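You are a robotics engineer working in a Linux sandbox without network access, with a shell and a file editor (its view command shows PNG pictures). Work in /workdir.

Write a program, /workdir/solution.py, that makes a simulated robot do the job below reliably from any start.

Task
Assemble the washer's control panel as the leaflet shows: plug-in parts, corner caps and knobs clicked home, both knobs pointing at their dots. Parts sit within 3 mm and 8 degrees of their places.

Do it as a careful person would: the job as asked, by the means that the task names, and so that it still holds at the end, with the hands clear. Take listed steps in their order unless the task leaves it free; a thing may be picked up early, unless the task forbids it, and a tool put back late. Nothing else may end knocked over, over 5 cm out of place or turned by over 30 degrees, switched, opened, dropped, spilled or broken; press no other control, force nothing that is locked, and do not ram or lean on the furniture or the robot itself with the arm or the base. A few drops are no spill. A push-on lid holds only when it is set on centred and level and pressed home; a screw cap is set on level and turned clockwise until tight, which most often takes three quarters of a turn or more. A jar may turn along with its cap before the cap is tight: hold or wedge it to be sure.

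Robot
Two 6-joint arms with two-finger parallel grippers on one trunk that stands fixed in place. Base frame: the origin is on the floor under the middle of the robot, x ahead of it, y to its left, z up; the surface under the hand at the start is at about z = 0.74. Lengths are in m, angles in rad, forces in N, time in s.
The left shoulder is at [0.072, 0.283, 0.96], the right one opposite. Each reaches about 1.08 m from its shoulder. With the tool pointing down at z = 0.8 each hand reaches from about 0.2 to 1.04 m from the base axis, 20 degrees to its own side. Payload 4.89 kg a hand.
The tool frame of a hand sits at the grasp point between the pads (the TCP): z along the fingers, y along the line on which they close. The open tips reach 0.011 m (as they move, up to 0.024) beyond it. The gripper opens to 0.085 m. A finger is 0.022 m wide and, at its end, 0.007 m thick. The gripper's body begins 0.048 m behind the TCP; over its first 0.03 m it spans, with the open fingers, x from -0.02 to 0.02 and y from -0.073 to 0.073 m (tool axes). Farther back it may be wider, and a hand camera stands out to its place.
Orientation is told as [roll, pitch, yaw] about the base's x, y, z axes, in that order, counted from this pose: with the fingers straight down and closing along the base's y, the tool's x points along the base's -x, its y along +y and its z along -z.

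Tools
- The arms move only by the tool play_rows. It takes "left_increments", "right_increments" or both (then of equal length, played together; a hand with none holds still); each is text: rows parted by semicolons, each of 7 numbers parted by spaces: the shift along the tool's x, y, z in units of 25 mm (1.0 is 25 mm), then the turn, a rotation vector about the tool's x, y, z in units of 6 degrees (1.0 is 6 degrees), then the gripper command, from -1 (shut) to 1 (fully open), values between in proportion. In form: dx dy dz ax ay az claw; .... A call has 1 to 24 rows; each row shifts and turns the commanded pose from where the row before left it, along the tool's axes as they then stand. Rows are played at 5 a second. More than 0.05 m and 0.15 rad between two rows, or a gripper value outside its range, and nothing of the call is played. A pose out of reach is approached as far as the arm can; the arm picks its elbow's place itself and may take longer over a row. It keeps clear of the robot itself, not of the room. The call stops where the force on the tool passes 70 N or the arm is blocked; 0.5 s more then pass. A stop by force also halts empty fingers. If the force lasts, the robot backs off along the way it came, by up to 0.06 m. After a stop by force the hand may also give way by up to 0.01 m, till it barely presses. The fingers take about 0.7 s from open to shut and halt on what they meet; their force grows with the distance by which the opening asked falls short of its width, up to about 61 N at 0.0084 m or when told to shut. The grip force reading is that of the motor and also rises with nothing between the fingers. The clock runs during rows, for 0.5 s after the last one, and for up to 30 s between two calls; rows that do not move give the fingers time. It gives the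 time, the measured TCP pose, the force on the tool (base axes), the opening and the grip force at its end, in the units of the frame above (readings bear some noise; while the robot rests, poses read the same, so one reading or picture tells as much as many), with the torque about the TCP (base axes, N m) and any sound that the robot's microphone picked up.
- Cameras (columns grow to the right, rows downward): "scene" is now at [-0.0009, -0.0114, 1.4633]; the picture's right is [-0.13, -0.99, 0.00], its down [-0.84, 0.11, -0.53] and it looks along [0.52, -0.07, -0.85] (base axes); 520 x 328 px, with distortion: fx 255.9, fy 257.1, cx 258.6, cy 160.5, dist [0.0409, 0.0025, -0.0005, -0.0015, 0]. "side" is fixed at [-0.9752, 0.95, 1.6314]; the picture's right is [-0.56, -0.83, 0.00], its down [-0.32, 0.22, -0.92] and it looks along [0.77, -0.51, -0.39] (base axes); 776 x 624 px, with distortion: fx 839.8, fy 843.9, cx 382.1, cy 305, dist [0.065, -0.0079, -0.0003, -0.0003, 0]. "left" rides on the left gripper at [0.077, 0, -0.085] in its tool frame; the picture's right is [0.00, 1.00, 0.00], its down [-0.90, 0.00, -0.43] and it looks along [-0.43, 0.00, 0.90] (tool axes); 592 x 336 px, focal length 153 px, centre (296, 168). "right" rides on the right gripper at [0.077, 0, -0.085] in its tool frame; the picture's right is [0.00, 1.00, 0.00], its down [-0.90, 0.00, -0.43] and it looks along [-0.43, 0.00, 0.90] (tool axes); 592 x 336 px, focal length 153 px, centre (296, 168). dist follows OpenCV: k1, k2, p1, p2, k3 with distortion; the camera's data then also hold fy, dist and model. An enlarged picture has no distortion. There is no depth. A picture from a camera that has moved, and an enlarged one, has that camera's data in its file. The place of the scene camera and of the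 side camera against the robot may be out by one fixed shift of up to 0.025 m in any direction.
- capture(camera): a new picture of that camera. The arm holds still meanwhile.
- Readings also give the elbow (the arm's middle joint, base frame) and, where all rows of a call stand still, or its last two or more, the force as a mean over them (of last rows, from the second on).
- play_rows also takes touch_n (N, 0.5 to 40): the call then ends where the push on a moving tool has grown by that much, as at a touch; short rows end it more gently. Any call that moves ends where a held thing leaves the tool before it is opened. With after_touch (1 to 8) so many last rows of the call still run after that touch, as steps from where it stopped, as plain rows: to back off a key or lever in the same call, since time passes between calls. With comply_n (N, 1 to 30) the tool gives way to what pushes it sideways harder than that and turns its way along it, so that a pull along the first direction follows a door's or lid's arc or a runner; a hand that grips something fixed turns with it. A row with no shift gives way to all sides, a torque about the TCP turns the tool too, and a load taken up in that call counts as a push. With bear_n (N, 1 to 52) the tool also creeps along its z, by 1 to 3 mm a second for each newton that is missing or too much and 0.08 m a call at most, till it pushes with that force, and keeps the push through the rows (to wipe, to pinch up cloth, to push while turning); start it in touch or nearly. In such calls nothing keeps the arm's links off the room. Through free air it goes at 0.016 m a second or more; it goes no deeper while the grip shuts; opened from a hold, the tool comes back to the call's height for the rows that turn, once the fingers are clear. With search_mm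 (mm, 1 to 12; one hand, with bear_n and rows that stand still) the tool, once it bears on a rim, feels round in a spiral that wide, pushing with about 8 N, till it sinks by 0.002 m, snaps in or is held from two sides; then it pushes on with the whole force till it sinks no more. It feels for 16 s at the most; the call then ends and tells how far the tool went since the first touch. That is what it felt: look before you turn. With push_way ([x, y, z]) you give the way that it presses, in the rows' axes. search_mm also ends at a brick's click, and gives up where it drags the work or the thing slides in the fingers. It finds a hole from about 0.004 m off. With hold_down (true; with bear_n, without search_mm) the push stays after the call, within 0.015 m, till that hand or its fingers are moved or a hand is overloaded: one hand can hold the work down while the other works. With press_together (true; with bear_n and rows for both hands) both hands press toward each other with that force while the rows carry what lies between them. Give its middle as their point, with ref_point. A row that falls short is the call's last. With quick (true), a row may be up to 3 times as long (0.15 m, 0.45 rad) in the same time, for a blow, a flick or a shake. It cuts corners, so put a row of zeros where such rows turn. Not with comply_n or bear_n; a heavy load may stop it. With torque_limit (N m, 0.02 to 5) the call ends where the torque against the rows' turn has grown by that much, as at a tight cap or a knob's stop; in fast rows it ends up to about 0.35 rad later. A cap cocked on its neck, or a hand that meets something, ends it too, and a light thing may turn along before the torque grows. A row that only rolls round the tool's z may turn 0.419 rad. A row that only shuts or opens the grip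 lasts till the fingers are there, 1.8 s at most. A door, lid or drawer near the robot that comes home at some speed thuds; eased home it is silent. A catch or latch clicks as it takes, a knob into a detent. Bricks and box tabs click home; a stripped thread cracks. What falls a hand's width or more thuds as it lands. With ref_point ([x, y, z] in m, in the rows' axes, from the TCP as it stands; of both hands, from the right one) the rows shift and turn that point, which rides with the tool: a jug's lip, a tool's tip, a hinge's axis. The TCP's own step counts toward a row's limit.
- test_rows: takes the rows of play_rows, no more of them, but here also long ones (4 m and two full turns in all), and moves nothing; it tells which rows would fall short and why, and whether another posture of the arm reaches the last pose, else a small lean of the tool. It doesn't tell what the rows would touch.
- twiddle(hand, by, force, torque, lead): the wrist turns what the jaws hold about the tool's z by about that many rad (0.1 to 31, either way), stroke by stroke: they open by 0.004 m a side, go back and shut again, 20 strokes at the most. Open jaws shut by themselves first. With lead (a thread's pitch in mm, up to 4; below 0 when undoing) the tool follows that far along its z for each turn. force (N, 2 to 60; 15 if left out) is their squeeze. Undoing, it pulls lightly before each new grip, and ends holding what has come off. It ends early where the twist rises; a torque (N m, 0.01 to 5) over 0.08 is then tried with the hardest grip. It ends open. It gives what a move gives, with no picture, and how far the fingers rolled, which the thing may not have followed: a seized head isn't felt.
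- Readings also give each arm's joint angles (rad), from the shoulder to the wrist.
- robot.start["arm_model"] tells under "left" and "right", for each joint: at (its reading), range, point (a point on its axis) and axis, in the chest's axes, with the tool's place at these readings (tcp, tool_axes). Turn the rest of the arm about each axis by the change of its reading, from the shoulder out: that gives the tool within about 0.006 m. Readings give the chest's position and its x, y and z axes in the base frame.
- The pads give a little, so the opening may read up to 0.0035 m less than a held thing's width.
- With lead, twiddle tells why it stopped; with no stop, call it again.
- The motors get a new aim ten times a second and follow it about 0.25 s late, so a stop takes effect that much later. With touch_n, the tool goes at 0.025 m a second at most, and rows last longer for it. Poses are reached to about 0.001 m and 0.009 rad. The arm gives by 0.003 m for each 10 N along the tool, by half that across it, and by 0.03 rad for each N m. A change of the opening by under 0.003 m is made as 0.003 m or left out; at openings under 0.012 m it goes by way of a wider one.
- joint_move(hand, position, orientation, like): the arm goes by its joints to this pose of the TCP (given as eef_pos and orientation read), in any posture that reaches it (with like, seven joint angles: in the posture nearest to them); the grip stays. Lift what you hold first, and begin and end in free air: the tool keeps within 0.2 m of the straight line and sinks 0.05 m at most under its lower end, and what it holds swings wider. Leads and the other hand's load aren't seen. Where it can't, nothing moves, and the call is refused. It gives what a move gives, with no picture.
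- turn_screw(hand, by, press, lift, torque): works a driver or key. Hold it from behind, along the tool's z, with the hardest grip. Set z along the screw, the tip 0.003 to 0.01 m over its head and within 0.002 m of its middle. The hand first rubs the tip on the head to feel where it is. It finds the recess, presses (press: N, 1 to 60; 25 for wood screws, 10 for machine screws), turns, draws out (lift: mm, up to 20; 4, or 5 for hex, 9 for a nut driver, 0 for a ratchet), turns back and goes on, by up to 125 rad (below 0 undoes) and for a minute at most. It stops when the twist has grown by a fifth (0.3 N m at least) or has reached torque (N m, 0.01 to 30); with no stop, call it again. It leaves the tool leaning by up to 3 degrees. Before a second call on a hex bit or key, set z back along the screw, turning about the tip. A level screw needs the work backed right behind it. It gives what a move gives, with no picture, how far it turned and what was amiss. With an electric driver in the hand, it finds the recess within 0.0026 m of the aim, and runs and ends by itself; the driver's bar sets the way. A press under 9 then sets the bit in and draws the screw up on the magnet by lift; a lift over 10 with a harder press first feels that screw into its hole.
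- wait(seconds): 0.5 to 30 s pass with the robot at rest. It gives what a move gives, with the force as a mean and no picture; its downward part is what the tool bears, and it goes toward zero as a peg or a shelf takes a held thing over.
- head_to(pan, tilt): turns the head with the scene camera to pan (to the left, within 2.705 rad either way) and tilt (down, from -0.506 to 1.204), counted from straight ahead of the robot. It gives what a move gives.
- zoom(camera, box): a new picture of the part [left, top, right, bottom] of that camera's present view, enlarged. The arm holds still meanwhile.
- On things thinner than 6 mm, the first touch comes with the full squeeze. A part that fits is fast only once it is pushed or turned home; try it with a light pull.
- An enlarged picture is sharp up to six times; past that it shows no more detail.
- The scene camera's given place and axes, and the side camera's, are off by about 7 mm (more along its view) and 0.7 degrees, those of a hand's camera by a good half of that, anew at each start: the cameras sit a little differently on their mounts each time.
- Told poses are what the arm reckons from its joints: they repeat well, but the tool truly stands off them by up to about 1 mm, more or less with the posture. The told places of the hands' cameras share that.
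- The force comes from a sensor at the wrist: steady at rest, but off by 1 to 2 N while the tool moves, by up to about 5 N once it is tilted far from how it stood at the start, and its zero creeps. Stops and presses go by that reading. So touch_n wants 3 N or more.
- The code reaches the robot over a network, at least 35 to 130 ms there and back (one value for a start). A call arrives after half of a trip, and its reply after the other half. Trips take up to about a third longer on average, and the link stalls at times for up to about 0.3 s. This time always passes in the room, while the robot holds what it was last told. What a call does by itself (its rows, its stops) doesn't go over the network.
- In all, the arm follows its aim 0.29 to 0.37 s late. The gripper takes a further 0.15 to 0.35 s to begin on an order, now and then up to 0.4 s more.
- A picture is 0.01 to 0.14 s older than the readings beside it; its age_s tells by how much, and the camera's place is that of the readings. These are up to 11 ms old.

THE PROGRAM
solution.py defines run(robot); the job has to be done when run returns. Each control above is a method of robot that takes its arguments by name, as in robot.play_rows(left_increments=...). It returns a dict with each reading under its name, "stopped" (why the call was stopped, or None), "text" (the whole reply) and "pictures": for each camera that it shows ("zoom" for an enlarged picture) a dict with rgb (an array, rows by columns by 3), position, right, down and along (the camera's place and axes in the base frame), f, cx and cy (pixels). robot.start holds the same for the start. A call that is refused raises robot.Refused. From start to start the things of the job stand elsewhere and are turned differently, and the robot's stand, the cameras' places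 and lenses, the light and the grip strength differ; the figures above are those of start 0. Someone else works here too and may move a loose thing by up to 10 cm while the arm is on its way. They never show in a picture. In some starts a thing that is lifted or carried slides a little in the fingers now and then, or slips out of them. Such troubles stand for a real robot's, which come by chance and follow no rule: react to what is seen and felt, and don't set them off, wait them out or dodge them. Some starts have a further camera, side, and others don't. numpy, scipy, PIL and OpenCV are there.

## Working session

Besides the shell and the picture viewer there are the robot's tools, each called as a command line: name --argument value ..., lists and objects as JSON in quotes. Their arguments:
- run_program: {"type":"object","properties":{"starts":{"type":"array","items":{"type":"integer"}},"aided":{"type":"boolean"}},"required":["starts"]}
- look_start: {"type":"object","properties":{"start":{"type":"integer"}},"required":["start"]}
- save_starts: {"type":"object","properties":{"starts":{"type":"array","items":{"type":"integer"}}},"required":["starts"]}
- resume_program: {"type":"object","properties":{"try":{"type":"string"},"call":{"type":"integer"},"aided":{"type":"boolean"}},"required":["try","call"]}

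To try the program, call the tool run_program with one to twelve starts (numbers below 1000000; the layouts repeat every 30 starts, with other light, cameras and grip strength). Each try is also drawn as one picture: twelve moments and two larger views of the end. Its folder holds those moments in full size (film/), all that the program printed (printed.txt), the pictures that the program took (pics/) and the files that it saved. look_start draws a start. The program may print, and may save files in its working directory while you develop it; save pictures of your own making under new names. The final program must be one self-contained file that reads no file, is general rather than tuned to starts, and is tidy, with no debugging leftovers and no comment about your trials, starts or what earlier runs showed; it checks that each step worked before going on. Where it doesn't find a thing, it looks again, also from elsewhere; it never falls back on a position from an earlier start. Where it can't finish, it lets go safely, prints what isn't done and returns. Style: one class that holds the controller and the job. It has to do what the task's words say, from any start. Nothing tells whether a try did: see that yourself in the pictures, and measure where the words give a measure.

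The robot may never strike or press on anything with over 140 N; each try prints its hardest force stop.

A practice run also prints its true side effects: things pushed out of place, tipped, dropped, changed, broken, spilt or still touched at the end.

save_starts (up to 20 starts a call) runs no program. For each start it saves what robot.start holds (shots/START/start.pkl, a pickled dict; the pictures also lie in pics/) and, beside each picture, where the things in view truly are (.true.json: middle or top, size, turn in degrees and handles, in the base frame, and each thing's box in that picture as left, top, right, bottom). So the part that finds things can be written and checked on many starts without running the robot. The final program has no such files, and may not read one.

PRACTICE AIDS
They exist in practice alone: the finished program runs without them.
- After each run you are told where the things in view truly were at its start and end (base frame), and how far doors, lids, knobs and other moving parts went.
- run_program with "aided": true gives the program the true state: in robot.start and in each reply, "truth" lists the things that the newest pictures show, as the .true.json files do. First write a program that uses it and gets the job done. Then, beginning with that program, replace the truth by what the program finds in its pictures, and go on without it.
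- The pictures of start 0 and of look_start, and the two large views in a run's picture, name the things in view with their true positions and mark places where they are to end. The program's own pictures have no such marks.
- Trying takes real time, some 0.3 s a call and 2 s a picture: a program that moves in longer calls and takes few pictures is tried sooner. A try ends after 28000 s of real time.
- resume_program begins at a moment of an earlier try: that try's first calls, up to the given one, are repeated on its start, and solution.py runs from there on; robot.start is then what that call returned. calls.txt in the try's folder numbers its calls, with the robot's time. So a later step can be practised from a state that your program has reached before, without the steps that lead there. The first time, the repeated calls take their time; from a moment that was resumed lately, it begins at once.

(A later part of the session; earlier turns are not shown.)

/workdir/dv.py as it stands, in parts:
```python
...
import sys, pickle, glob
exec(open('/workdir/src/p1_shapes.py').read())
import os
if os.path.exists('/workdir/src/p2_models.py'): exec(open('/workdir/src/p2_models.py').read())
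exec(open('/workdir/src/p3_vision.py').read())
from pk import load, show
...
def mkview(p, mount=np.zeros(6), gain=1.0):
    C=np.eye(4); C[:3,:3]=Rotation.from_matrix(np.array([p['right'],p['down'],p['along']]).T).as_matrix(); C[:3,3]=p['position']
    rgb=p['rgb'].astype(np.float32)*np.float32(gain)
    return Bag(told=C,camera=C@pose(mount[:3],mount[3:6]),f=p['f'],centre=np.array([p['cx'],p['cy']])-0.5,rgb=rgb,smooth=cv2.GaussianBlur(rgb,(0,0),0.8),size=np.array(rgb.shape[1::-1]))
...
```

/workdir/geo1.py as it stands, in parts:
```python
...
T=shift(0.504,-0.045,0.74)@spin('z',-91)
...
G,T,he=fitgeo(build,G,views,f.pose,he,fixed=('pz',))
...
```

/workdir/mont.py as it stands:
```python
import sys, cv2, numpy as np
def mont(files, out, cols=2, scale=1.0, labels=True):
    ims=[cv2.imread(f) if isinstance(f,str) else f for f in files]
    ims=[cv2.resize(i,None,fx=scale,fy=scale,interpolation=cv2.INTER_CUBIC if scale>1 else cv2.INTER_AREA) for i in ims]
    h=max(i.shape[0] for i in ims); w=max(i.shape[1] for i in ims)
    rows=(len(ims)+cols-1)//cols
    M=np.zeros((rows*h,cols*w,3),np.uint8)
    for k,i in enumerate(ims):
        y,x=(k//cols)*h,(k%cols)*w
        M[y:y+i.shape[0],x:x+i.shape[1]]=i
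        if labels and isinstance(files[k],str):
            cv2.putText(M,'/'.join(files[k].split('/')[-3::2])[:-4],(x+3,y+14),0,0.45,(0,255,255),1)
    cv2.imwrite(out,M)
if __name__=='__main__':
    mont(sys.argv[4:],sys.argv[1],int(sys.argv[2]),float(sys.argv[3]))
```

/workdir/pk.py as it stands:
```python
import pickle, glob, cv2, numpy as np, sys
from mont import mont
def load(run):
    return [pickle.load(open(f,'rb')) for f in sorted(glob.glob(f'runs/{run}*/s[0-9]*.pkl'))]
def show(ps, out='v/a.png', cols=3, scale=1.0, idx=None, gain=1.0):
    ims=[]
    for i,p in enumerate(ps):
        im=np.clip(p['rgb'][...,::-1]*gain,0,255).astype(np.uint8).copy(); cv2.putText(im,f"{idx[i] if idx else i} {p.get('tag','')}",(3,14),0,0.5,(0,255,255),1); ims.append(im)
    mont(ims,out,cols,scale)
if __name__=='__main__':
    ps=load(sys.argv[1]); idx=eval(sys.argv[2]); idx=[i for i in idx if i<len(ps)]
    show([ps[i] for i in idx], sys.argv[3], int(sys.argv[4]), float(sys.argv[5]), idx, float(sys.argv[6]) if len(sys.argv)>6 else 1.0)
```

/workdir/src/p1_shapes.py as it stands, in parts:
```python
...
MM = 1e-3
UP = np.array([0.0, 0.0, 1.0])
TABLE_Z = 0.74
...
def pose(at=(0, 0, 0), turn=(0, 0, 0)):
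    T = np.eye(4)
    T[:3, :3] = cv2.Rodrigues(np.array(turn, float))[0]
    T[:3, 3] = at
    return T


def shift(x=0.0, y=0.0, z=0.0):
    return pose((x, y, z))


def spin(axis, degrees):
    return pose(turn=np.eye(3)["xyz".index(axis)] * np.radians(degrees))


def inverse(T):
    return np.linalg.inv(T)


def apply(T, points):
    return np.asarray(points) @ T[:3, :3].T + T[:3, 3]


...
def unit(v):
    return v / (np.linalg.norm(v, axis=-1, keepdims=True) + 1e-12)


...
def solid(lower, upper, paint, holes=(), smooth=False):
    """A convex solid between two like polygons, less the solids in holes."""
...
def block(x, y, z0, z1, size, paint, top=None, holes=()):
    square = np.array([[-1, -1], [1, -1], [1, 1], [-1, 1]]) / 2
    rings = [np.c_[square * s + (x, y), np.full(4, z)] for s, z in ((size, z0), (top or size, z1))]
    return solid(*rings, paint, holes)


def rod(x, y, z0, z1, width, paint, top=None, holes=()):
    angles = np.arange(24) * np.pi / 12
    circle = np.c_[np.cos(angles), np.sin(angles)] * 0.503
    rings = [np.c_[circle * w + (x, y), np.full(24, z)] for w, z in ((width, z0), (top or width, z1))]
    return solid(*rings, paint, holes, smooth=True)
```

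View /workdir/start0/pics/000_scene.png

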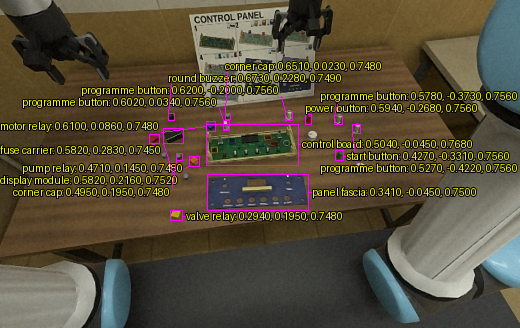

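```bash
cd /workdir && ls shots/0 shots/0/pics; python3 - <<'E'
import json,glob,pickle
for f in sorted(glob.glob('shots/0/**/*.true.json',recursive=True)):
    print(f); d=json.load(open(f)); 
    print(json.dumps(d)[:2500])
    break
s=pickle.load(open('shots/0/start.pkl','rb'))
print(s.keys()); print(s['arm_model']['right']); print({k:(v if k!='rgb' else v.shape) for k,v in s['pictures']['scene'].items()})
E
cat geo4.py | head -60; ls v | head -80
```

```text
shots/0:
pics
start.pkl

shots/0/pics:
000_left.json
000_left.png
000_left.true.json
000_right.json
000_right.png
000_right.true.json
000_scene.json
000_scene.png
000_scene.true.json
000_side.json
000_side.png
000_side.true.json
shots/0/pics/000_left.true.json
{"time_s": 0.0, "things": [{"name": "control board", "centre": [0.504, -0.045, 0.768], "size": [0.3, 0.104, 0.057], "yaw": -91.0, "tilt": 0, "foot_top_z": [0.74, 0.797], "box": [55, 99, 214, 145]}, {"name": "power button", "centre": [0.594, -0.268, 0.756], "size": [0.021, 0.021, 0.033], "yaw": -103.0, "tilt": 0, "foot_top_z": [0.74, 0.773], "box": [67, 152, 89, 163]}, {"name": "programme button", "centre": [0.602, 0.034, 0.756], "size": [0.021, 0.021, 0.033], "yaw": -78.0, "tilt": 0, "foot_top_z": [0.74, 0.773], "box": [184, 155, 198, 166]}, {"name": "programme button", "centre": [0.578, -0.373, 0.756], "size": [0.021, 0.021, 0.033], "yaw": -45.0, "tilt": 0, "foot_top_z": [0.74, 0.773], "box": [22, 147, 48, 157]}, {"name": "programme button", "centre": [0.62, -0.2, 0.756], "size": [0.021, 0.021, 0.033], "yaw": -17.0, "tilt": 0, "foot_top_z": [0.74, 0.773], "box": [98, 161, 118, 172]}, {"name": "programme button", "centre": [0.527, -0.422, 0.756], "size": [0.021, 0.021, 0.033], "yaw": 124.0, "tilt": 0, "foot_top_z": [0.74, 0.773], "box": [0, 128, 16, 137]},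 {"name": "start button", "centre": [0.427, -0.331, 0.756], "size": [0.021, 0.021, 0.033], "yaw": -76.0, "tilt": 0, "foot_top_z": [0.74, 0.773], "box": [0, 84, 22, 94]}, {"name": "panel fascia", "centre": [0.341, -0.045, 0.75], "size": [0.3, 0.104, 0.02], "yaw": -95.0, "tilt": 0, "foot_top_z": [0.74, 0.76], "box": [25, 0, 198, 77]}, {"name": "motor relay", "centre": [0.61, 0.086, 0.748], "size": [0.02, 0.017, 0.022], "yaw": 37.0, "tilt": 90, "foot_top_z": [0.74, 0.757], "box": [205, 157, 218, 168]}, {"name": "pump relay", "centre": [0.471, 0.145, 0.748], "size": [0.02, 0.017, 0.022], "yaw": -48.0, "tilt": 90, "foot_top_z": [0.74, 0.757], "box": [214, 102, 229, 115]}, {"name": "valve relay", "centre": [0.294, 0.195, 0.748], "size": [0.017, 0.02, 0.022], "yaw": -111.0, "tilt": 90, "foot_top_z": [0.74, 0.757], "box": [221, 0, 238, 21]}, {"name": "fuse carrier", "centre": [0.582, 0.283, 0.745], "size": [0.022, 0.011, 0.022], "yaw": -140.0, "tilt": 90, "foot_top_z": [0.74, 0.751], "box": [276, 147, 287, 158]}, {"name": "display module", "centre": [0.582, 0.216, 0.752], "size": [0.054, 0.024, 0.031], "yaw": 115.0, "tilt": 90, "foot_top_z": [0.74, 0.764], "box": [244, 143, 269, 163]}, {"name": "round buzzer", "centre": [0.673, 0.228, 0.749], "size": [0.018, 0.018, 0.019], "yaw": -39.0, "tilt": 0, "foot_top_z": [0.74, 0.759], "box": [261, 178, 268, 186]}, {"name": "corner cap", "centre": [0.651, 0.023, 0.748], "s
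dict_keys(['stopped', 'text', 'clock', 'left_eef_pos', 'left_orientation', 'left_contact_force', 'left_torque', 'left_grip_width', 'left_grasp_force', 'left_joint angles', 'left_elbow', 'right_eef_pos', 'right_orientation', 'right_contact_force', 'right_torque', 'right_grip_width', 'right_grasp_force', 'right_joint angles', 'right_elbow', 'chest position', 'chest axes', 'head pan, tilt', 'pictures', 'arm_model'])
{'at': [0.16284, 0.22742, 0.0, 1.5893, 1.81689, 1.5708, 0.16336], 'range': [[-2.96706, 2.96706], [-1.65806, 1.95477], [0.0, 0.0], [0.03491, 2.86234], [-1.15192, 4.76475], [-2.96706, 2.96706], [-3.05433, 3.05433]], 'point': [[0.06, -0.42, 0.0], [0.0376, -0.2838, 0.0], [0.0376, -0.2838, 0.0], [0.1534, -0.3976, 0.4141], [0.5286, -0.3359, 0.3186], [0.508, -0.2106, 0.3186], [0.6067, -0.1944, 0.2186]], 'axis': [[0.0, 0.0, 1.0], [-0.1621, 0.9868, 0.0], [0.0, 0.0, 0.0], [-0.1621, 0.9868, 0.0], [0.1621, -0.9868, 0.0], [-0.9868, -0.1621, -0.0001], [0.0001, 0.0001, -1.0]], 'slides': [False, False, False, False, False, False, False], 'tcp': [0.6067, -0.1944, 0.0766], 'tool_axes': [[-1.0, 0.0006, -0.0001], [0.0006, 1.0, 0.0001], [0.0001, 0.0001, -1.0]]}
{'position': array([-9.0000e-04, -1.1400e-02,  1.4633e+00]), 'right': array([-0.1337, -0.991 ,  0.    ]), 'down': array([-0.8434,  0.1138, -0.5251]), 'along': array([ 0.5204, -0.0702, -0.8511]), 'f': 255.9, 'cx': 258.6, 'cy': 160.5, 'fy': 257.1, 'dist': array([ 0.0409,  0.0025, -0.0005, -0.0015,  0.    ]), 'model': 'radial', 'age_s': 0.044, 'rgb': (328, 520, 3)}
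from geo import *
ps=load('006'); G0,TB,heR=pickle.load(open('geo1.pkl','rb'))
out=[]
def knob(g):
    g=Bag(**g); return [rod(0,0,0,g.z1,g.d,'white'),rod(0,0,g.z1,g.z2,g.d,'white',g.d2),block(0,g.my,g.z2,g.z2+.1,(g.mw,g.ml),'red')]
G=dict(z1=15,z2=17,d=30,d2=26,my=8,mw=2.5,ml=10)
views=[mkview(ps[i],heR) for i in (0,1,2)]
T=sweep(views[0],knob(G),[shift(0.528,-0.27,0.74)@spin('z',a) for a in range(0,360,6)],radius=0.012)[0][1]
G,T,_=fitgeo(knob,G,views,T,heR,iters=(10,8,6,4,3),fit_he=False)
out=[draw(v,[(knob(G),T,())],1.0) for v in views]
def tip(w): return 11.2+np.sqrt(57.5**2-(w/2-5.7)**2)-44.1
def hand(w):
    t=tip(w); h=w/2; m=[]
    for s in(-1,1):
        m+=[block(0,s*(h+3.75),t-37.5,t,(22,7.5),'grey'),block(0,s*(h+10.5),t-37.5,t-6,(15,6),'finger'),block(0,s*(h+14),t-55,t-37.5,(28,28),'finger')]
    return m
R0=np.diag([-1.,1,-1,1])
def tool(p):
    r=p['read'];h=p['hand'];T=np.eye(4);T[:3,:3]=Rotation.from_euler('xyz',r[h+'_orientation']).as_matrix();T[:3,3]=r[h+'_eef_pos'];return T@R0
def wire(v,model,T,k=1,gain=2.2,im=None):
    if im is None: im=cv2.resize(np.clip(v.rgb[...,::-1]*gain,0,255).astype(np.uint8),None,fx=k,fy=k,interpolation=cv2.INTER_CUBIC)
    for b in model:
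        a,c=segments(b,apply(inverse(T),v.camera[:3,3]))
        for p,q in zip(project(v,apply(T,a)),project(v,apply(T,c))): cv2.line(im,tuple(np.int32((p+.5)*k)),tuple(np.int32((q+.5)*k)),(0,255,0),1)
    return im
for i in (11,13,15):
    p=ps[i]; out.append(wire(mkview(p,heR),hand(p['read']['right_grip_width']*1000),tool(p)))
p5=load('005')
for i in (0,3,4):
    p=p5[i]; v=mkview(p); T=tool(p); im=np.clip(v.rgb[...,::-1]*1.8,0,255).astype(np.uint8)[:,130:400]; im=cv2.resize(im,None,fx=2,fy=2,interpolation=cv2.INTER_CUBIC); 
    ax=0 if i==4 else 1
    for a in range(-120,121,20):
        for z in range(-160,41,20):
            q=np.zeros(3);q[ax]=a;q[2]=z; u=(project(v,apply(T,q*MM))-[130,0])*2
            cv2.circle(im,tuple(np.int32(u)),3 if a==0 and z==0 else 1,(0,0,255) if a%100 and z%100 else (255,255,0),-1)
    out.append(im)
mont(out,'v/a.png',3)
# leaflet corners from the two start hand pictures and the scene picture
for s in (0,):
    d=pickle.load(open(f'shots/{s}/start.pkl','rb'))
z=load('005')[4]; v=mkview(z)
print(on_plane(v,np.array([[(793-624)/1.2,(704-392)/1.2],[(1131-624)/1.2,(666-392)/1.2]]),0.74))
a.png
b.png
```

```bash
cd /workdir && python3 - <<'E'
from dv import *
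ps=load('006')
R0=np.diag([-1.,1,-1,1])
for p in ps[:16:3]:
    r=p['read'];h=p['hand'];T=np.eye(4);T[:3,:3]=Rotation.from_euler('xyz',r[h+'_orientation']).as_matrix();T[:3,3]=r[h+'_eef_pos'];T=T@R0
    v=mkview(p); L=inverse(T)@v.told
    print(h,p['f'],p['cx'],p['cy'],p['rgb'].shape,np.round(L[:3].ravel(),4))
E
grep -h "STOP" runs/00*/printed.txt | head -3; grep -h -i "stopped" runs/00*/printed.txt | head -3 | cut -c1-900; cat geo1.py | head -50
python3 - <<'E'
import pickle
s=pickle.load(open('/workdir/shots/0/start.pkl','rb'))
print(s['arm_model']['left']); print(s['text'][:1500])
E
```

```text
right 916.6 296.0 87.6 (336, 592, 3) [-7.000e-04 -9.035e-01 -4.287e-01  7.710e-02  1.000e+00  2.000e-04
 -1.900e-03 -4.000e-04  1.800e-03 -4.287e-01  9.035e-01 -8.480e-02]
right 916.6 296.0 87.6 (336, 592, 3) [-0.000e+00 -9.027e-01 -4.302e-01  7.730e-02  1.000e+00  2.000e-04
 -5.000e-04 -8.000e-04  5.000e-04 -4.302e-01  9.027e-01 -8.450e-02]
right 916.6 296.0 87.6 (336, 592, 3) [-1.000e-04 -9.028e-01 -4.300e-01  7.750e-02  1.000e+00  5.000e-04
 -1.400e-03 -8.000e-04  1.400e-03 -4.300e-01  9.028e-01 -8.450e-02]
right 916.6 296.0 87.6 (336, 592, 3) [ 2.000e-04 -9.030e-01 -4.295e-01  7.720e-02  1.000e+00  2.000e-04
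  2.000e-04  7.000e-04 -1.000e-04 -4.295e-01  9.030e-01 -8.500e-02]
right 397.3 296.0 53.6 (336, 592, 3) [ 8.000e-04 -9.027e-01 -4.304e-01  7.760e-02  1.000e+00  2.000e-04
  1.400e-03  3.000e-04 -1.200e-03 -4.304e-01  9.027e-01 -8.470e-02]
right 611.0 296.0 -8.0 (336, 592, 3) [ 8.000e-04 -9.027e-01 -4.304e-01  7.760e-02  1.000e+00  2.000e-04
  1.300e-03  2.000e-04 -1.100e-03 -4.304e-01  9.027e-01 -8.470e-02]
STOP stopped in row 8 (right hand): the force on the tool changed by as much as was asked; the commanded pose now lies on the row's line, as far along as the tool got
STOP stopped in row 8 (right hand): the force on the tool changed by as much as was asked; the commanded pose now lies on the row's line, as far along as the tool got
STOP stopped in row 9 (right hand): the force on the tool changed by as much as was asked; the commanded pose now lies on the row's line, as far along as the tool got
dict_keys(['stopped', 'text', 'clock', 'left_eef_pos', 'left_orientation', 'left_contact_force', 'left_torque', 'left_grip_width', 'left_grasp_force', 'left_joint angles', 'left_elbow', 'right_eef_pos', 'right_orientation', 'right_contact_force', 'right_torque', 'right_grip_width', 'right_grasp_force', 'right_joint angles', 'right_elbow', "right joints allow a turn about the tool's z of", 'chest position', 'chest axes', 'head pan, tilt', 'pictures'])
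{'stopped': None, 'text': 'left hand would fall short: row 2 (row 2: joint 3 at its end (1 is at the shoulder); short by 0.529 m and 0.0 rad; no clear posture reaches the last pose from here)', 'left hand would fall short': 'row 2 (row 2: joint 3 at its end (1 is at the shoulder); short by 0.529 m and 0.0 rad; no clear posture reaches the last pose from here)', 'pictures': {}}
STOP stopped in row 8 (right hand): the force on the tool changed by as much as was asked; the commanded pose now lies on the row's line, as far along as the tool got
from geo import *
ps=load('005'); he=np.load('he0.npy')[:6]
views=[mkview(p,he) for p in ps[7:25]]
G=dict(L=300,W=104,wall=3,hz=15,pl=288,pw=92,pz=12,floor=8,px=135,py=38,pd=16,pz1=40,pind=7.5,pz2=53,pz3=57,pint=4,sz=18,sw=2,
 rx=80,ry=-3,rl=27,rw=16,ox=62,oy=24,ol=25,ow=22,dx=0,dy=28,dl=59,dw=29,bx=-62,by=24,bl=25,bw=22,yx=-122,yy=-6,yl=22,yw=25,zx=122,zy=-6,zd=23,zw=2,sf=12.3,
 pitch=36,swy=-30,swl=12,swz=17.5,std=6.5,stz=29,stz2=32,stt=4,kx=100,ky=22,kl=14,kz=23,kd=10,kz1=41,sd=6,sz1=51,sz2=54,st=3,c1=42,c2=30,c3=-40,cy=-5,cd=7,cz=21)
def build(g):
    g=Bag(**g)
    m=[block(0,0,0,g.hz,(g.L,g.W),'cream',holes=[block(0,0,g.floor,g.hz,(g.L-2*g.wall,g.W-2*g.wall),'cream')]),block(0,0,g.floor,g.pz,(g.pl,g.pw),'pcb')]
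    for sx in(-1,1):
        for sy in(-1,1):
            x,y=sx*g.px,sy*g.py
            m+=[rod(x,y,g.pz,g.pz1,g.pd,'cream'),rod(x,y,g.pz1,g.pz2,g.pind,'cream'),rod(x,y,g.pz2,g.pz3,g.pind,'cream',g.pint)]
        x,y=sx*g.kx,g.ky
        m+=[block(x,y,g.pz,g.kz,(g.kl,g.kl),'steel'),rod(x,y,g.kz,g.kz1,g.kd,'grey'),rod(x,y,g.kz1,g.sz1,g.sd,'steel'),rod(x,y,g.sz1,g.sz2,g.sd,'steel',g.st)]
    for x,y,l,w,c in((g.rx,g.ry,g.rl,g.rw,'red'),(g.ox,g.oy,g.ol,g.ow,'orange'),(g.dx,g.dy,g.dl,g.dw,'black'),(g.bx,g.by,g.bl,g.bw,'blue'),(g.yx,g.yy,g.yl,g.yw,'yellow')):
        m+=[block(x,y,g.pz,g.sz,(l,w),c,holes=[block(x,y,g.pz,g.sz,(l-2*g.sw,w-2*g.sw),c)]),block(x,y,g.pz,g.pz+0.2,(l-2*g.sw,w-2*g.sw),'slate')]
    m+=[rod(g.zx,g.zy,g.pz,g.sz,g.zd,'grey',holes=[rod(g.zx,g.zy,g.pz,g.sz,g.zd-2*g.zw,'grey')])]
    for i,c in enumerate(['red']+['white']*4+['green']):
        x=(i-2.5)*g.pitch
        m+=[block(x,g.swy,g.pz,g.swz,(g.swl,g.swl),'black'),rod(x,g.swy,g.swz,g.stz,g.std,c),rod(x,g.swy,g.stz,g.stz2,g.std,c,g.stt)]
    for x in(g.c1,g.c2,g.c3): m+=[rod(x,g.cy,g.pz,g.cz,g.cd,'violet')]
    return m
T=shift(0.504,-0.045,0.74)@spin('z',-91)
import time; t=time.time()
s=sweep(views[1],build(G),[T@spin('z',a) for a in(-1,-.5,0,.5,1)],radius=0.005); print(s[0][0],time.time()-t); T=s[0][1]
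t=time.time();f=fit(views[:4],build(G),T);print(f,time.time()-t)
G,T,he=fitgeo(build,G,views,f.pose,he,fixed=('pz',))
pickle.dump((G,T,he),open('geo1.pkl','wb'))
m=build(G)
mont([draw(views[i],[(m,T,())],1.6) for i in(0,3,5,12,14,17)],'v/a.png',2)
{'at': [-0.08517, -0.085, 0.0, 1.8579, 1.77291, 1.57062, -0.0857], 'range': [[-2.96706, 2.96706], [-1.65806, 1.95477], [0.0, 0.0], [0.03491, 2.86234], [-1.15192, 4.76475], [-2.96706, 2.96706], [-3.05433, 3.05433]], 'point': [[0.06, 0.42, 0.0], [0.0717, 0.2825, 0.0], [0.0717, 0.2825, 0.0], [0.0247, 0.41, 0.4235], [0.4073, 0.4426, 0.3447], [0.4181, 0.3161, 0.3447], [0.5177, 0.3246, 0.2447]], 'axis': [[0.0, 0.0, -1.0], [-0.085, 0.9964, 0.0], [0.0, 0.0, 0.0], [-0.085, 0.9964, 0.0], [0.085, -0.9964, 0.0], [0.9964, 0.085, -0.0001], [0.0001, 0.0001, 1.0]], 'slides': [False, False, False, False, False, False, False], 'tcp': [0.5177, 0.3246, 0.1027], 'tool_axes': [[-1.0, 0.0005, 0.0001], [0.0005, 1.0, -0.0001], [-0.0001, -0.0001, -1.0]]}
clock: 0.0
left_eef_pos: [0.5178, 0.3245, 1.0627]
left_orientation: [0.0, 0.0, -0.002]
left_contact_force: [0.0, 0.0, 0.0]
left_torque: [0.0, 0.0, 0.0]
left_grip_width: 0.0852
left_grasp_force: 0.1
left_joint angles: [-0.086, -0.086, 0.0, 1.859, 1.773, 1.571, -0.086]
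left_elbow: [0.0248, 0.4099, 1.3829]
right_eef_pos: [0.6066, -0.1944, 1.0365]
right_orientation: [0.0, 0.0, -0.002]
right_contact_force: [0.0, 0.0, 0.0]
right_torque: [0.0, 0.0, 0.0]
right_grip_width: 0.0852
right_grasp_force: 0.1
right_joint angles: [0.162, 0.227, 0.0, 1.59, 1.817, 1.571, 0.164]
right_elbow: [0.153, -0.398, 1.3739]
chest position: [-0.0, 0.0001, 0.9601]
chest axes: [[1.0, -0.0004, 0.0], [0.0004, 1.0, 0.0], [0.0, 0.0, 1.0]]
head pan, tilt: [-0.134, 1.018]
```

```bash
cd /workdir && python3 pk.py 006 "range(0,16)" v/a.png 4 0.8 1.4
```

```text
(no output)
```

View /workdir/v/a.png

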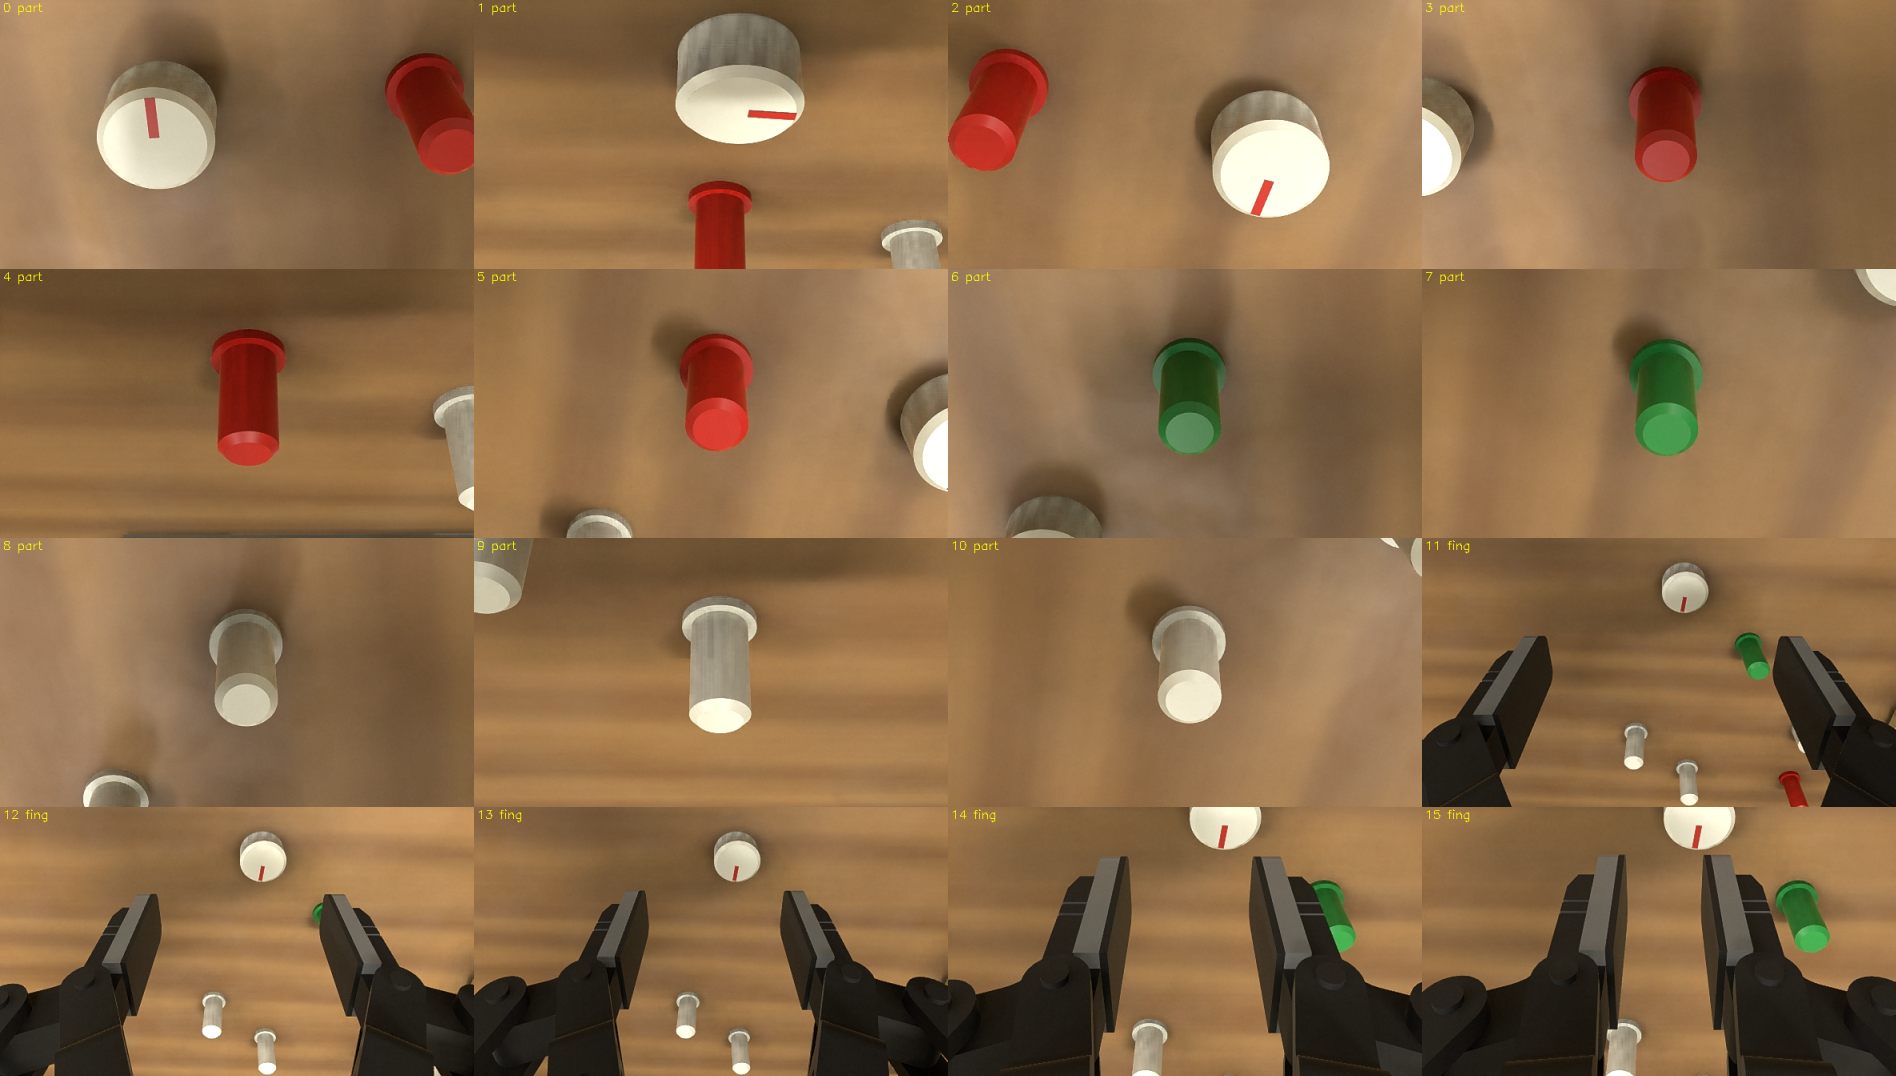

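```bash
cd /workdir && cat > src/p2_models.py <<'E'


# ---------------------------------------------------------------- the panel
# Each thing's origin is the middle of its foot. The board's x runs along it, its y towards the display.

CORNERS = [(x, y) for y in (38, -38) for x in (-136, 136)]
SWITCHES = [((i - 2.5) * 36, -30) for i in range(6)]
SHAFTS = [(-100, 22), (100, 22)]
PCB_Z = 12.3


def socket(x, y, size, paint):
    outer, inner = np.add(size, 5), np.add(size, 1)
    return [block(x, y, PCB_Z, 18.8, outer, paint, holes=[block(x, y, PCB_Z, 18.8, inner, paint)]),
            block(x, y, PCB_Z, PCB_Z + 0.2, inner, "slate")]


def board_model():
    model = [block(0, 0, 0, 17, (300, 104), "cream", holes=[block(0, 0, 11, 17, (294, 98), "cream")]),
             block(0, 0, 11, PCB_Z, (282, 86), "pcb"),
             rod(122, -6, PCB_Z, 18.4, 23.6, "grey", holes=[rod(122, -6, PCB_Z, 18.4, 19.2, "grey")])]
    model += socket(-122, -6, (17, 20), "yellow") + socket(62, 24, (20, 17), "orange")
    model += socket(-62, 24, (20, 17), "blue") + socket(80, -4, (22, 11), "red") + socket(0, 28, (54, 24), "black")
    model += [rod(x, -5, PCB_Z, 20.6, 7.6, "violet") for x in (-40, 30, 42)]
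    for x, y in CORNERS:
        model += [rod(x, y, 11, 40, 15, "cream"), rod(x, y, 40, 54.5, 7.6, "cream"),
                  rod(x, y, 54.5, 57, 7.6, "cream", 4.4)]
    for x, y in SHAFTS:
        model += [block(x, y, PCB_Z, 23.4, (16, 16), "steel"), rod(x, y, 23.4, 44.2, 11, "grey"),
                  rod(x, y, 44.2, 52, 6.4, "steel"), rod(x, y, 52, 55.5, 6.4, "steel", 4)]
    for (x, y), paint in zip(SWITCHES, ["red", *["white"] * 4, "green"]):
        model += [block(x, y, PCB_Z, 18, (12, 12), "black"), rod(x, y, 18, 31, 6, paint),
                  rod(x, y, 31, 33, 6, paint, 3.7)]
    return model


def fascia_model():
    holes = [block(0, 28, 0, 4, (57, 27), "navy")]
    for places, width in ((CORNERS, 9), (SWITCHES, 18.4), (SHAFTS, 13.5)):
        holes += [rod(x, y, 0, 4, width, "navy") for x, y in places]
    return [block(0, 0, 0, 4, (300, 104), "navy", holes=holes), block(0, 0, 4, 18.2, (89.6, 12), "cream"),
            block(0, 0, 18.2, 20, (89.6, 12), "cream", (86, 8.4)),
            *[rod(x, 44.5, 4, 4.1, 5.6, "white") for x, _ in SHAFTS]]


def kind(name, paint, size, model, bite, seats, turns=24, mouth=6.5):
    """A sort of part. The fingers take it bite deep; it looks alike in so many turns about its axis; seats are its
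    places on the board, and it enters them mouth above where it ends."""
    return Bag(name=name, paint=paint, size=np.array(size) * MM, model=model, bite=bite * MM, mouth=mouth * MM,
               turns=[spin("z", 360 * i / turns) for i in range(turns)], round=size[0] == size[1],
               seats=[shift(x * MM, y * MM, z * MM) @ spin("z", turn) for x, y, z, turn in seats])


def plug_in(name, paint, size, label, bite, x, y, turn=0):
    foot, height = np.array(size[:2]), size[2]
    model = [block(0, 0, 0, 2, foot - 2.4, paint, foot), block(0, 0, 2, height, foot, paint)]
    if label:
        model.append(block(0, 0, height, height + 0.1, label, "white"))
    return kind(name, paint, size, model, bite, [(x, y, PCB_Z, turn)], turns=2)


def button(name, paint, places):
    model = [rod(0, 0, 0, 3, 21, paint), rod(0, 0, 3, 31, 16, paint), rod(0, 0, 31, 33, 16, paint, 12.5)]
    return kind(name, paint, (16, 16, 33), model, 14, [(x, y, 18, 0) for x, y in places], mouth=15)


BOARD = Bag(name="board", model=board_model(), size=np.array([300, 104, 57]) * MM)
LEAFLET = [block(0, 0, 0, 300, (420, 4), "white")]
FASCIA = kind("fascia", "navy", (300, 104, 20), fascia_model(), 12, [(0, 0, 40, 0)], turns=1, mouth=17)
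KINDS = [  # in the leaflet's order
    plug_in("yellow relay", "yellow", (20, 17, 22), (12, 10.5), 12, -122, -6, 90),
    plug_in("orange relay", "orange", (20, 17, 22), (12, 10.5), 12, 62, 24),
    plug_in("blue relay", "blue", (20, 17, 22), (12, 10.5), 12, -62, 24),
    kind("buzzer", "black", (18, 18, 19), [rod(0, 0, 0, 17.8, 18, "black"), rod(0, 0, 17.8, 19, 18, "black", 16.3),
                                           rod(0, 0, 19, 19.1, 4, "grey")], 10, [(122, -6, PCB_Z, 0)]),
    plug_in("fuse", "red", (22, 11, 22), (13.2, 6.6), 12, 80, -4),
    plug_in("display", "black", (54, 24, 31), None, 16, 0, 28),
    button("red button", "red", SWITCHES[:1]),
    button("white button", "white", SWITCHES[1:5]),
    button("green button", "green", SWITCHES[5:]),
    FASCIA,
    kind("corner cap", "grey", (16, 16, 16), [rod(0, 0, 0, 14, 16, "grey"), rod(0, 0, 14, 16, 16, "grey", 12.7)],
         11, [(x, y, 44, 0) for x, y in CORNERS], mouth=13),
    kind("knob", "white", (31, 31, 18), [rod(0, 0, 0, 16, 31, "white"), rod(0, 0, 16, 18, 31, "white", 27),
                                         block(0, 7.8, 18, 18.1, (2.7, 11.7), "red")],
         13, [(x, y, 44.2, 0) for x, y in SHAFTS], turns=1, mouth=11.3),
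]
E
cat > src/p4_arm.py <<'E'


# ---------------------------------------------------------------- the arms and the room they take

UPPER_ARM, FOREARM, SIDESTEP, WRIST, HAND, LINK_RADIUS = 0.425, 0.392, 0.134, 0.1, 0.242, 0.05
DOWN = np.diag([-1.0, 1.0, -1.0, 1.0])
LENS = np.array([[0, -0.9029, -0.4299, 0.077], [1, 0, 0, 0], [0, -0.4299, 0.9029, -0.085], [0, 0, 0, 1]])
FULL_WIDTH = 0.0852


def tip_reach(width):
    """How far the fingertips stand beyond the TCP at this opening."""
    return np.sqrt(0.0575 ** 2 - (width / 2 - 0.0057) ** 2) - 0.0329


def hand_boxes(width):
    """The gripper as boxes in the tool frame: (low corner, high corner) for each."""
    h, t = width / 2 / MM, tip_reach(width) / MM
    finger = np.array([[-11, h, t - 37.5, 11, h + 7.5, t], [-7.5, h + 7.5, t - 37.5, 7.5, h + 13.5, t - 6],
                       [-20, h, t - 60, 20, min(h + 33, 73), t - 35]])
    other = finger[:, [0, 4, 2, 3, 1, 5]] * (1, -1, 1, 1, -1, 1)
    body = [[-21, -73, -90, 21, 73, -42], [-38, -45, -145, 38, 45, -88], [30, -16, -135, 107, 16, -85],
            [-59, -17, -131, -30, 17, -82]]
    return np.vstack([finger, other, body]).reshape(-1, 2, 3) * MM


def bounds(model):
    corners = np.vstack([ring for body in model for ring in (body.lower, body.upper)])
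    return np.array([corners.min(0), corners.max(0)])


def lowest(boxes, T):
    """The height of the lowest corner of boxes that ride with T."""
    return T[2, 3] + (boxes * T[2, :3]).min(1).sum(1).min()


def cloud(model, spacing=6 * MM):
    """Points all over the tops and the upright edges of a model."""
    points = []
    for body in model:
        low, high = bounds([body])
        if body.smooth:
            top = np.vstack([body.upper[::2], body.upper.mean(0)])
            foot = np.vstack([body.lower[::2], body.lower.mean(0)])
            points += list(np.linspace(top, foot, int((high - low)[2] / spacing / 2) + 2))
        else:
            axes = [np.linspace(a, b, int((b - a) / spacing) + 2) for a, b in zip(low, high)]
            grid = np.stack(np.meshgrid(*axes), -1).reshape(-1, 3)
            faces = ((grid == low) | (grid == high)).sum(1)
            points.append(grid[faces >= (2 if body.holes else 1)])
    return np.vstack(points)


def wrist_of(base, at, way):
    """For a tool at this place that points this way: the wrist's middle, the arm's heading, the way to the first
    wrist joint's side, and the way from that joint out to the wrist's middle."""
    wrist = at - HAND * way
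    dx, dy = (wrist - base)[:2]
    pan = np.arctan2(dy, dx) + np.sign(base[1]) * np.arcsin(min(SIDESTEP / np.hypot(dx, dy), 1.0))
    ahead, left = np.array([np.cos(pan), np.sin(pan), 0.0]), np.array([-np.sin(pan), np.cos(pan), 0.0])
    return wrist, ahead, left * np.sign(base[1]), unit(np.cross(way, left))


def roll_of(base, T):
    """The angle of the last joint."""
    outward = wrist_of(base, T[:3, 3], T[:3, 2])[3]
    return np.arctan2(outward @ T[:3, 1], -outward @ T[:3, 0])


def tool_pose(base, at, way, roll):
    T, outward = pose(at), wrist_of(base, at, way)[3]
    T[:3, :3] = np.c_[-outward, np.cross(outward, way), way]
    return T @ pose(turn=(0, 0, roll))


def links(base, T):
    """The forearm and the wrist as pairs of end points, or None where the arm cannot take this pose."""
    way = T[:3, 2]
    wrist, ahead, side, outward = wrist_of(base, T[:3, 3], way)
    joint = wrist - WRIST * outward
    out, up = (joint - base) @ ahead, (joint - base)[2]
    length = np.hypot(out, up)
    if out < 0.1 or not 0.17 < length < UPPER_ARM + FOREARM - 0.008:
        return None
    if abs(way @ side) > 0.9 or abs(roll_of(base, T)) > 2.98:
        return None
    lift = np.arctan2(up, out) + np.arccos((UPPER_ARM ** 2 + length ** 2 - FOREARM ** 2) / (2 * UPPER_ARM * length))
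    chain = [base + UPPER_ARM * (np.cos(lift) * ahead + np.sin(lift) * UP), joint + SIDESTEP * side, joint, wrist,
             wrist + 0.1 * way]
    return np.array([chain[:-1], chain[1:]]).transpose(1, 0, 2)


def between(base, A, B, stride=0.045):
    """Tool poses from A (left out) to B, close enough for rows; the last joint never passes through its stop."""
    rolls = roll_of(base, A), roll_of(base, B)
    count = max(1, int(np.ceil(np.linalg.norm(B[:3, 3] - A[:3, 3]) / stride)))
    while True:
        poses = [tool_pose(base, A[:3, 3] * (1 - s) + B[:3, 3] * s, unit(A[:3, 2] * (1 - s) + B[:3, 2] * s),
                           rolls[0] * (1 - s) + rolls[1] * s) for s in np.arange(1, count + 1) / count]
        cosine = min(np.trace(P[:3, :3].T @ Q[:3, :3]) / 2 - 0.5 for P, Q in zip([A] + poses, poses))
        turn = np.arccos(min(cosine, 1.0))
        if turn < 0.145 or count > 200:
            return poses
        count = int(count * turn / 0.14) + 1


def room(base, T, boxes, points):
    """The gap that the gripper's boxes and the arm keep to the points; below zero for a clash or out of reach."""
    chain = links(base, T)
    if chain is None or lowest(boxes, T) < TABLE_Z + 2 * MM:
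        return -1.0
    gap = chain[..., 2].min() - LINK_RADIUS - TABLE_Z
    high = points[points[:, 2] > chain[..., 2].min() - LINK_RADIUS - 0.03]
    if len(high):
        run, to = chain[:, 1] - chain[:, 0], high[:, None] - chain[:, 0]
        along = np.clip((to * run).sum(2) / (run * run).sum(1), 0, 1)
        gap = min(gap, np.linalg.norm(to - along[..., None] * run, axis=2).min() - LINK_RADIUS)
    local = (points - T[:3, 3]) @ T[:3, :3]
    local = local[((local > boxes[:, 0].min(0) - 0.03) & (local < boxes[:, 1].max(0) + 0.03)).all(1)][:, None]
    if len(local):
        outside = np.maximum(boxes[:, 0] - local, local - boxes[:, 1])
        gap = min(gap, (np.linalg.norm(np.maximum(outside, 0), axis=2) + np.minimum(outside.max(2), 0)).min())
    return min(gap, 0.03)
E
sed -i "s#exec(open('/workdir/src/p3_vision.py').read())#exec(open('/workdir/src/p3_vision.py').read())\nexec(open('/workdir/src/p4_arm.py').read())#" dv.py
python3 - <<'E'
from dv import *
import time
bases={'left':np.array([0.06,0.42,0.96]),'right':np.array([0.06,-0.42,0.96])}
def tool(r,h):
    T=np.eye(4);T[:3,:3]=Rotation.from_euler('xyz',r[h+'_orientation']).as_matrix();T[:3,3]=r[h+'_eef_pos'];return T@DOWN
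for run in('005','006'):
  for p in load(run)[::4]:
    r=p['read'];h=p['hand'];T=tool(r,h);b=bases[h]
    L=links(b,T); ro=roll_of(b,T)
    T2=tool_pose(b,T[:3,3],T[:3,2],ro)
    print(h,'roll %.3f q6 %.3f'%(ro,r[h+'_joint angles'][6]),'err %.1e'%np.abs(T2-T).max(), None if L is None else np.round(L[0,0]-r[h+'_elbow'],3))
c=cloud(BOARD.model); print(len(c), len(cloud(FASCIA.model)), [len(cloud(k.model)) for k in KINDS], len(cloud(LEAFLET,0.02)))
pts=apply(shift(0.5,0,0.74)@spin('z',-90),c)
t=time.time()
for i in range(100): g=room(bases['right'],shift(0.5,0,0.80)@DOWN,hand_boxes(0.03),pts)
print(g,(time.time()-t)/100, tip_reach(0.02),tip_reach(0.054),tip_reach(0.085))
t=time.time(); P=between(bases['right'],shift(0.5,0,0.9)@DOWN,shift(0.4,-.5,0.9)@spin('z',-140)@DOWN); print(len(P),time.time()-t)
E
```

```text
Traceback (most recent call last):
  File "<stdin>", line 1, in <module>
  File "/workdir/dv.py", line 5, in <module>
    if os.path.exists('/workdir/src/p2_models.py'): exec(open('/workdir/src/p2_models.py').read())
                                                    ~~~~^^^^^^^^^^^^^^^^^^^^^^^^^^^^^^^^^^^^^^^^^^
  File "<string>", line 71, in <module>
  File "<string>", line 56, in plug_in
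  File "<string>", line 76, in block
ValueError: The truth value of an array with more than one element is ambiguous. Use a.any() or a.all()
```

```bash
cd /workdir && python3 - <<'E'
s=open('src/p1_shapes.py').read()
s=s.replace("""for s, z in ((size, z0), (top or size, z1))]
    return solid(*rings, paint, holes)
""","""for s, z in ((size, z0), (size if top is None else top, z1))]
    return solid(*rings, paint, holes)
""")
open('src/p1_shapes.py','w').write(s)
E
cat > t1.py <<'E'
from dv import *
import time
bases={'left':np.array([0.06,0.42,0.96]),'right':np.array([0.06,-0.42,0.96])}
def tool(r,h):
    T=np.eye(4);T[:3,:3]=Rotation.from_euler('xyz',r[h+'_orientation']).as_matrix();T[:3,3]=r[h+'_eef_pos'];return T@DOWN
for run in('005','006'):
  for p in load(run)[::4]:
    r=p['read'];h=p['hand'];T=tool(r,h);b=bases[h]
    L=links(b,T); ro=roll_of(b,T)
    T2=tool_pose(b,T[:3,3],T[:3,2],ro)
    print(h,'roll %.3f q6 %.3f'%(ro,r[h+'_joint angles'][6]),'err %.1e'%np.abs(T2-T).max(), None if L is None else np.round(L[0,0]-r[h+'_elbow'],3))
c=cloud(BOARD.model); print(len(c), len(cloud(FASCIA.model)), [len(cloud(k.model)) for k in KINDS], len(cloud(LEAFLET,0.02)))
pts=apply(shift(0.5,0,0.74)@spin('z',-90),c)
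t=time.time()
for i in range(100): g=room(bases['right'],shift(0.5,0,0.80)@DOWN,hand_boxes(0.03),pts)
print(g,(time.time()-t)/100, tip_reach(0.02),tip_reach(0.054),tip_reach(0.085))
t=time.time(); P=between(bases['right'],shift(0.5,0,0.9)@DOWN,shift(0.4,-.5,0.9)@spin('z',-140)@DOWN); print(len(P),time.time()-t)
E
python3 t1.py
```

```text
right roll 0.279 q6 0.279 err 1.0e-12 [ 0.003 -0.006  0.   ]
right roll 1.850 q6 1.850 err 1.0e-12 [ 0.003 -0.007 -0.   ]
right roll 0.354 q6 0.354 err 1.0e-12 [ 0.002 -0.006  0.   ]
right roll 2.874 q6 2.873 err 7.7e-13 [ 0.004 -0.005 -0.   ]
right roll 0.624 q6 0.623 err 1.0e-12 [ 0.005 -0.005  0.   ]
right roll -2.093 q6 -2.093 err 8.6e-13 [ 0.004 -0.006  0.   ]
right roll 0.753 q6 0.754 err 1.0e-12 [ 0.005 -0.005 -0.   ]
right roll 0.730 q6 0.728 err 1.0e-12 [ 0.004 -0.005 -0.   ]
right roll -1.617 q6 -1.616 err 1.0e-12 [-0.    -0.007  0.   ]
right roll 1.820 q6 1.820 err 9.9e-13 [ 0.    -0.007  0.   ]
right roll 0.046 q6 0.045 err 1.0e-12 [ 0.    -0.007  0.   ]
right roll 1.623 q6 1.623 err 9.9e-13 [-0.001 -0.007  0.   ]
right roll -0.408 q6 -0.408 err 1.0e-12 [-0.003 -0.007 -0.   ]
right roll -0.408 q6 -0.408 err 1.0e-12 [-0.003 -0.007 -0.   ]
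left roll -0.544 q6 0.545 err 1.0e-12 [ 0.004  0.006 -0.   ]
left roll 0.432 q6 -0.431 err 7.7e-13 [ 0.001  0.007 -0.   ]
left roll -1.584 q6 1.585 err 7.9e-13 [ 0.004  0.006 -0.   ]
left roll -1.070 q6 1.070 err 7.9e-13 [0.002 0.007 0.   ]
left roll -1.188 q6 1.187 err 7.9e-13 [ 0.003  0.007 -0.   ]
left roll -1.118 q6 1.119 err 7.9e-13 [ 0.002  0.006 -0.   ]
left roll -1.298 q6 1.297 err 7.9e-13 [0.003 0.005 0.   ]
3786 656 [146, 146, 146, 91, 120, 384, 104, 104, 104, 656, 65, 77] 782
0.0159857516435217 0.0019706964492797853 0.02443899196881648 0.020509362475131646 0.011281557238286659
20 0.0027458667755126953
```

```bash
cd /workdir && cat > t2.py <<'E'
from dv import *
ims=[]
for s in range(0,30):
    d=pickle.load(open(f'shots/{s}/start.pkl','rb'))
    for h in('right',):
        p=d['pictures'][h]; im=p['rgb'][:200,60:532,::-1].copy(); cv2.putText(im,f"{s}{h[0]}",(3,14),0,0.5,(0,255,255),1); ims.append(im)
mont(ims,'v/a.png',4,1.0)
E
python3 t2.py
```

```text
(no output)
```

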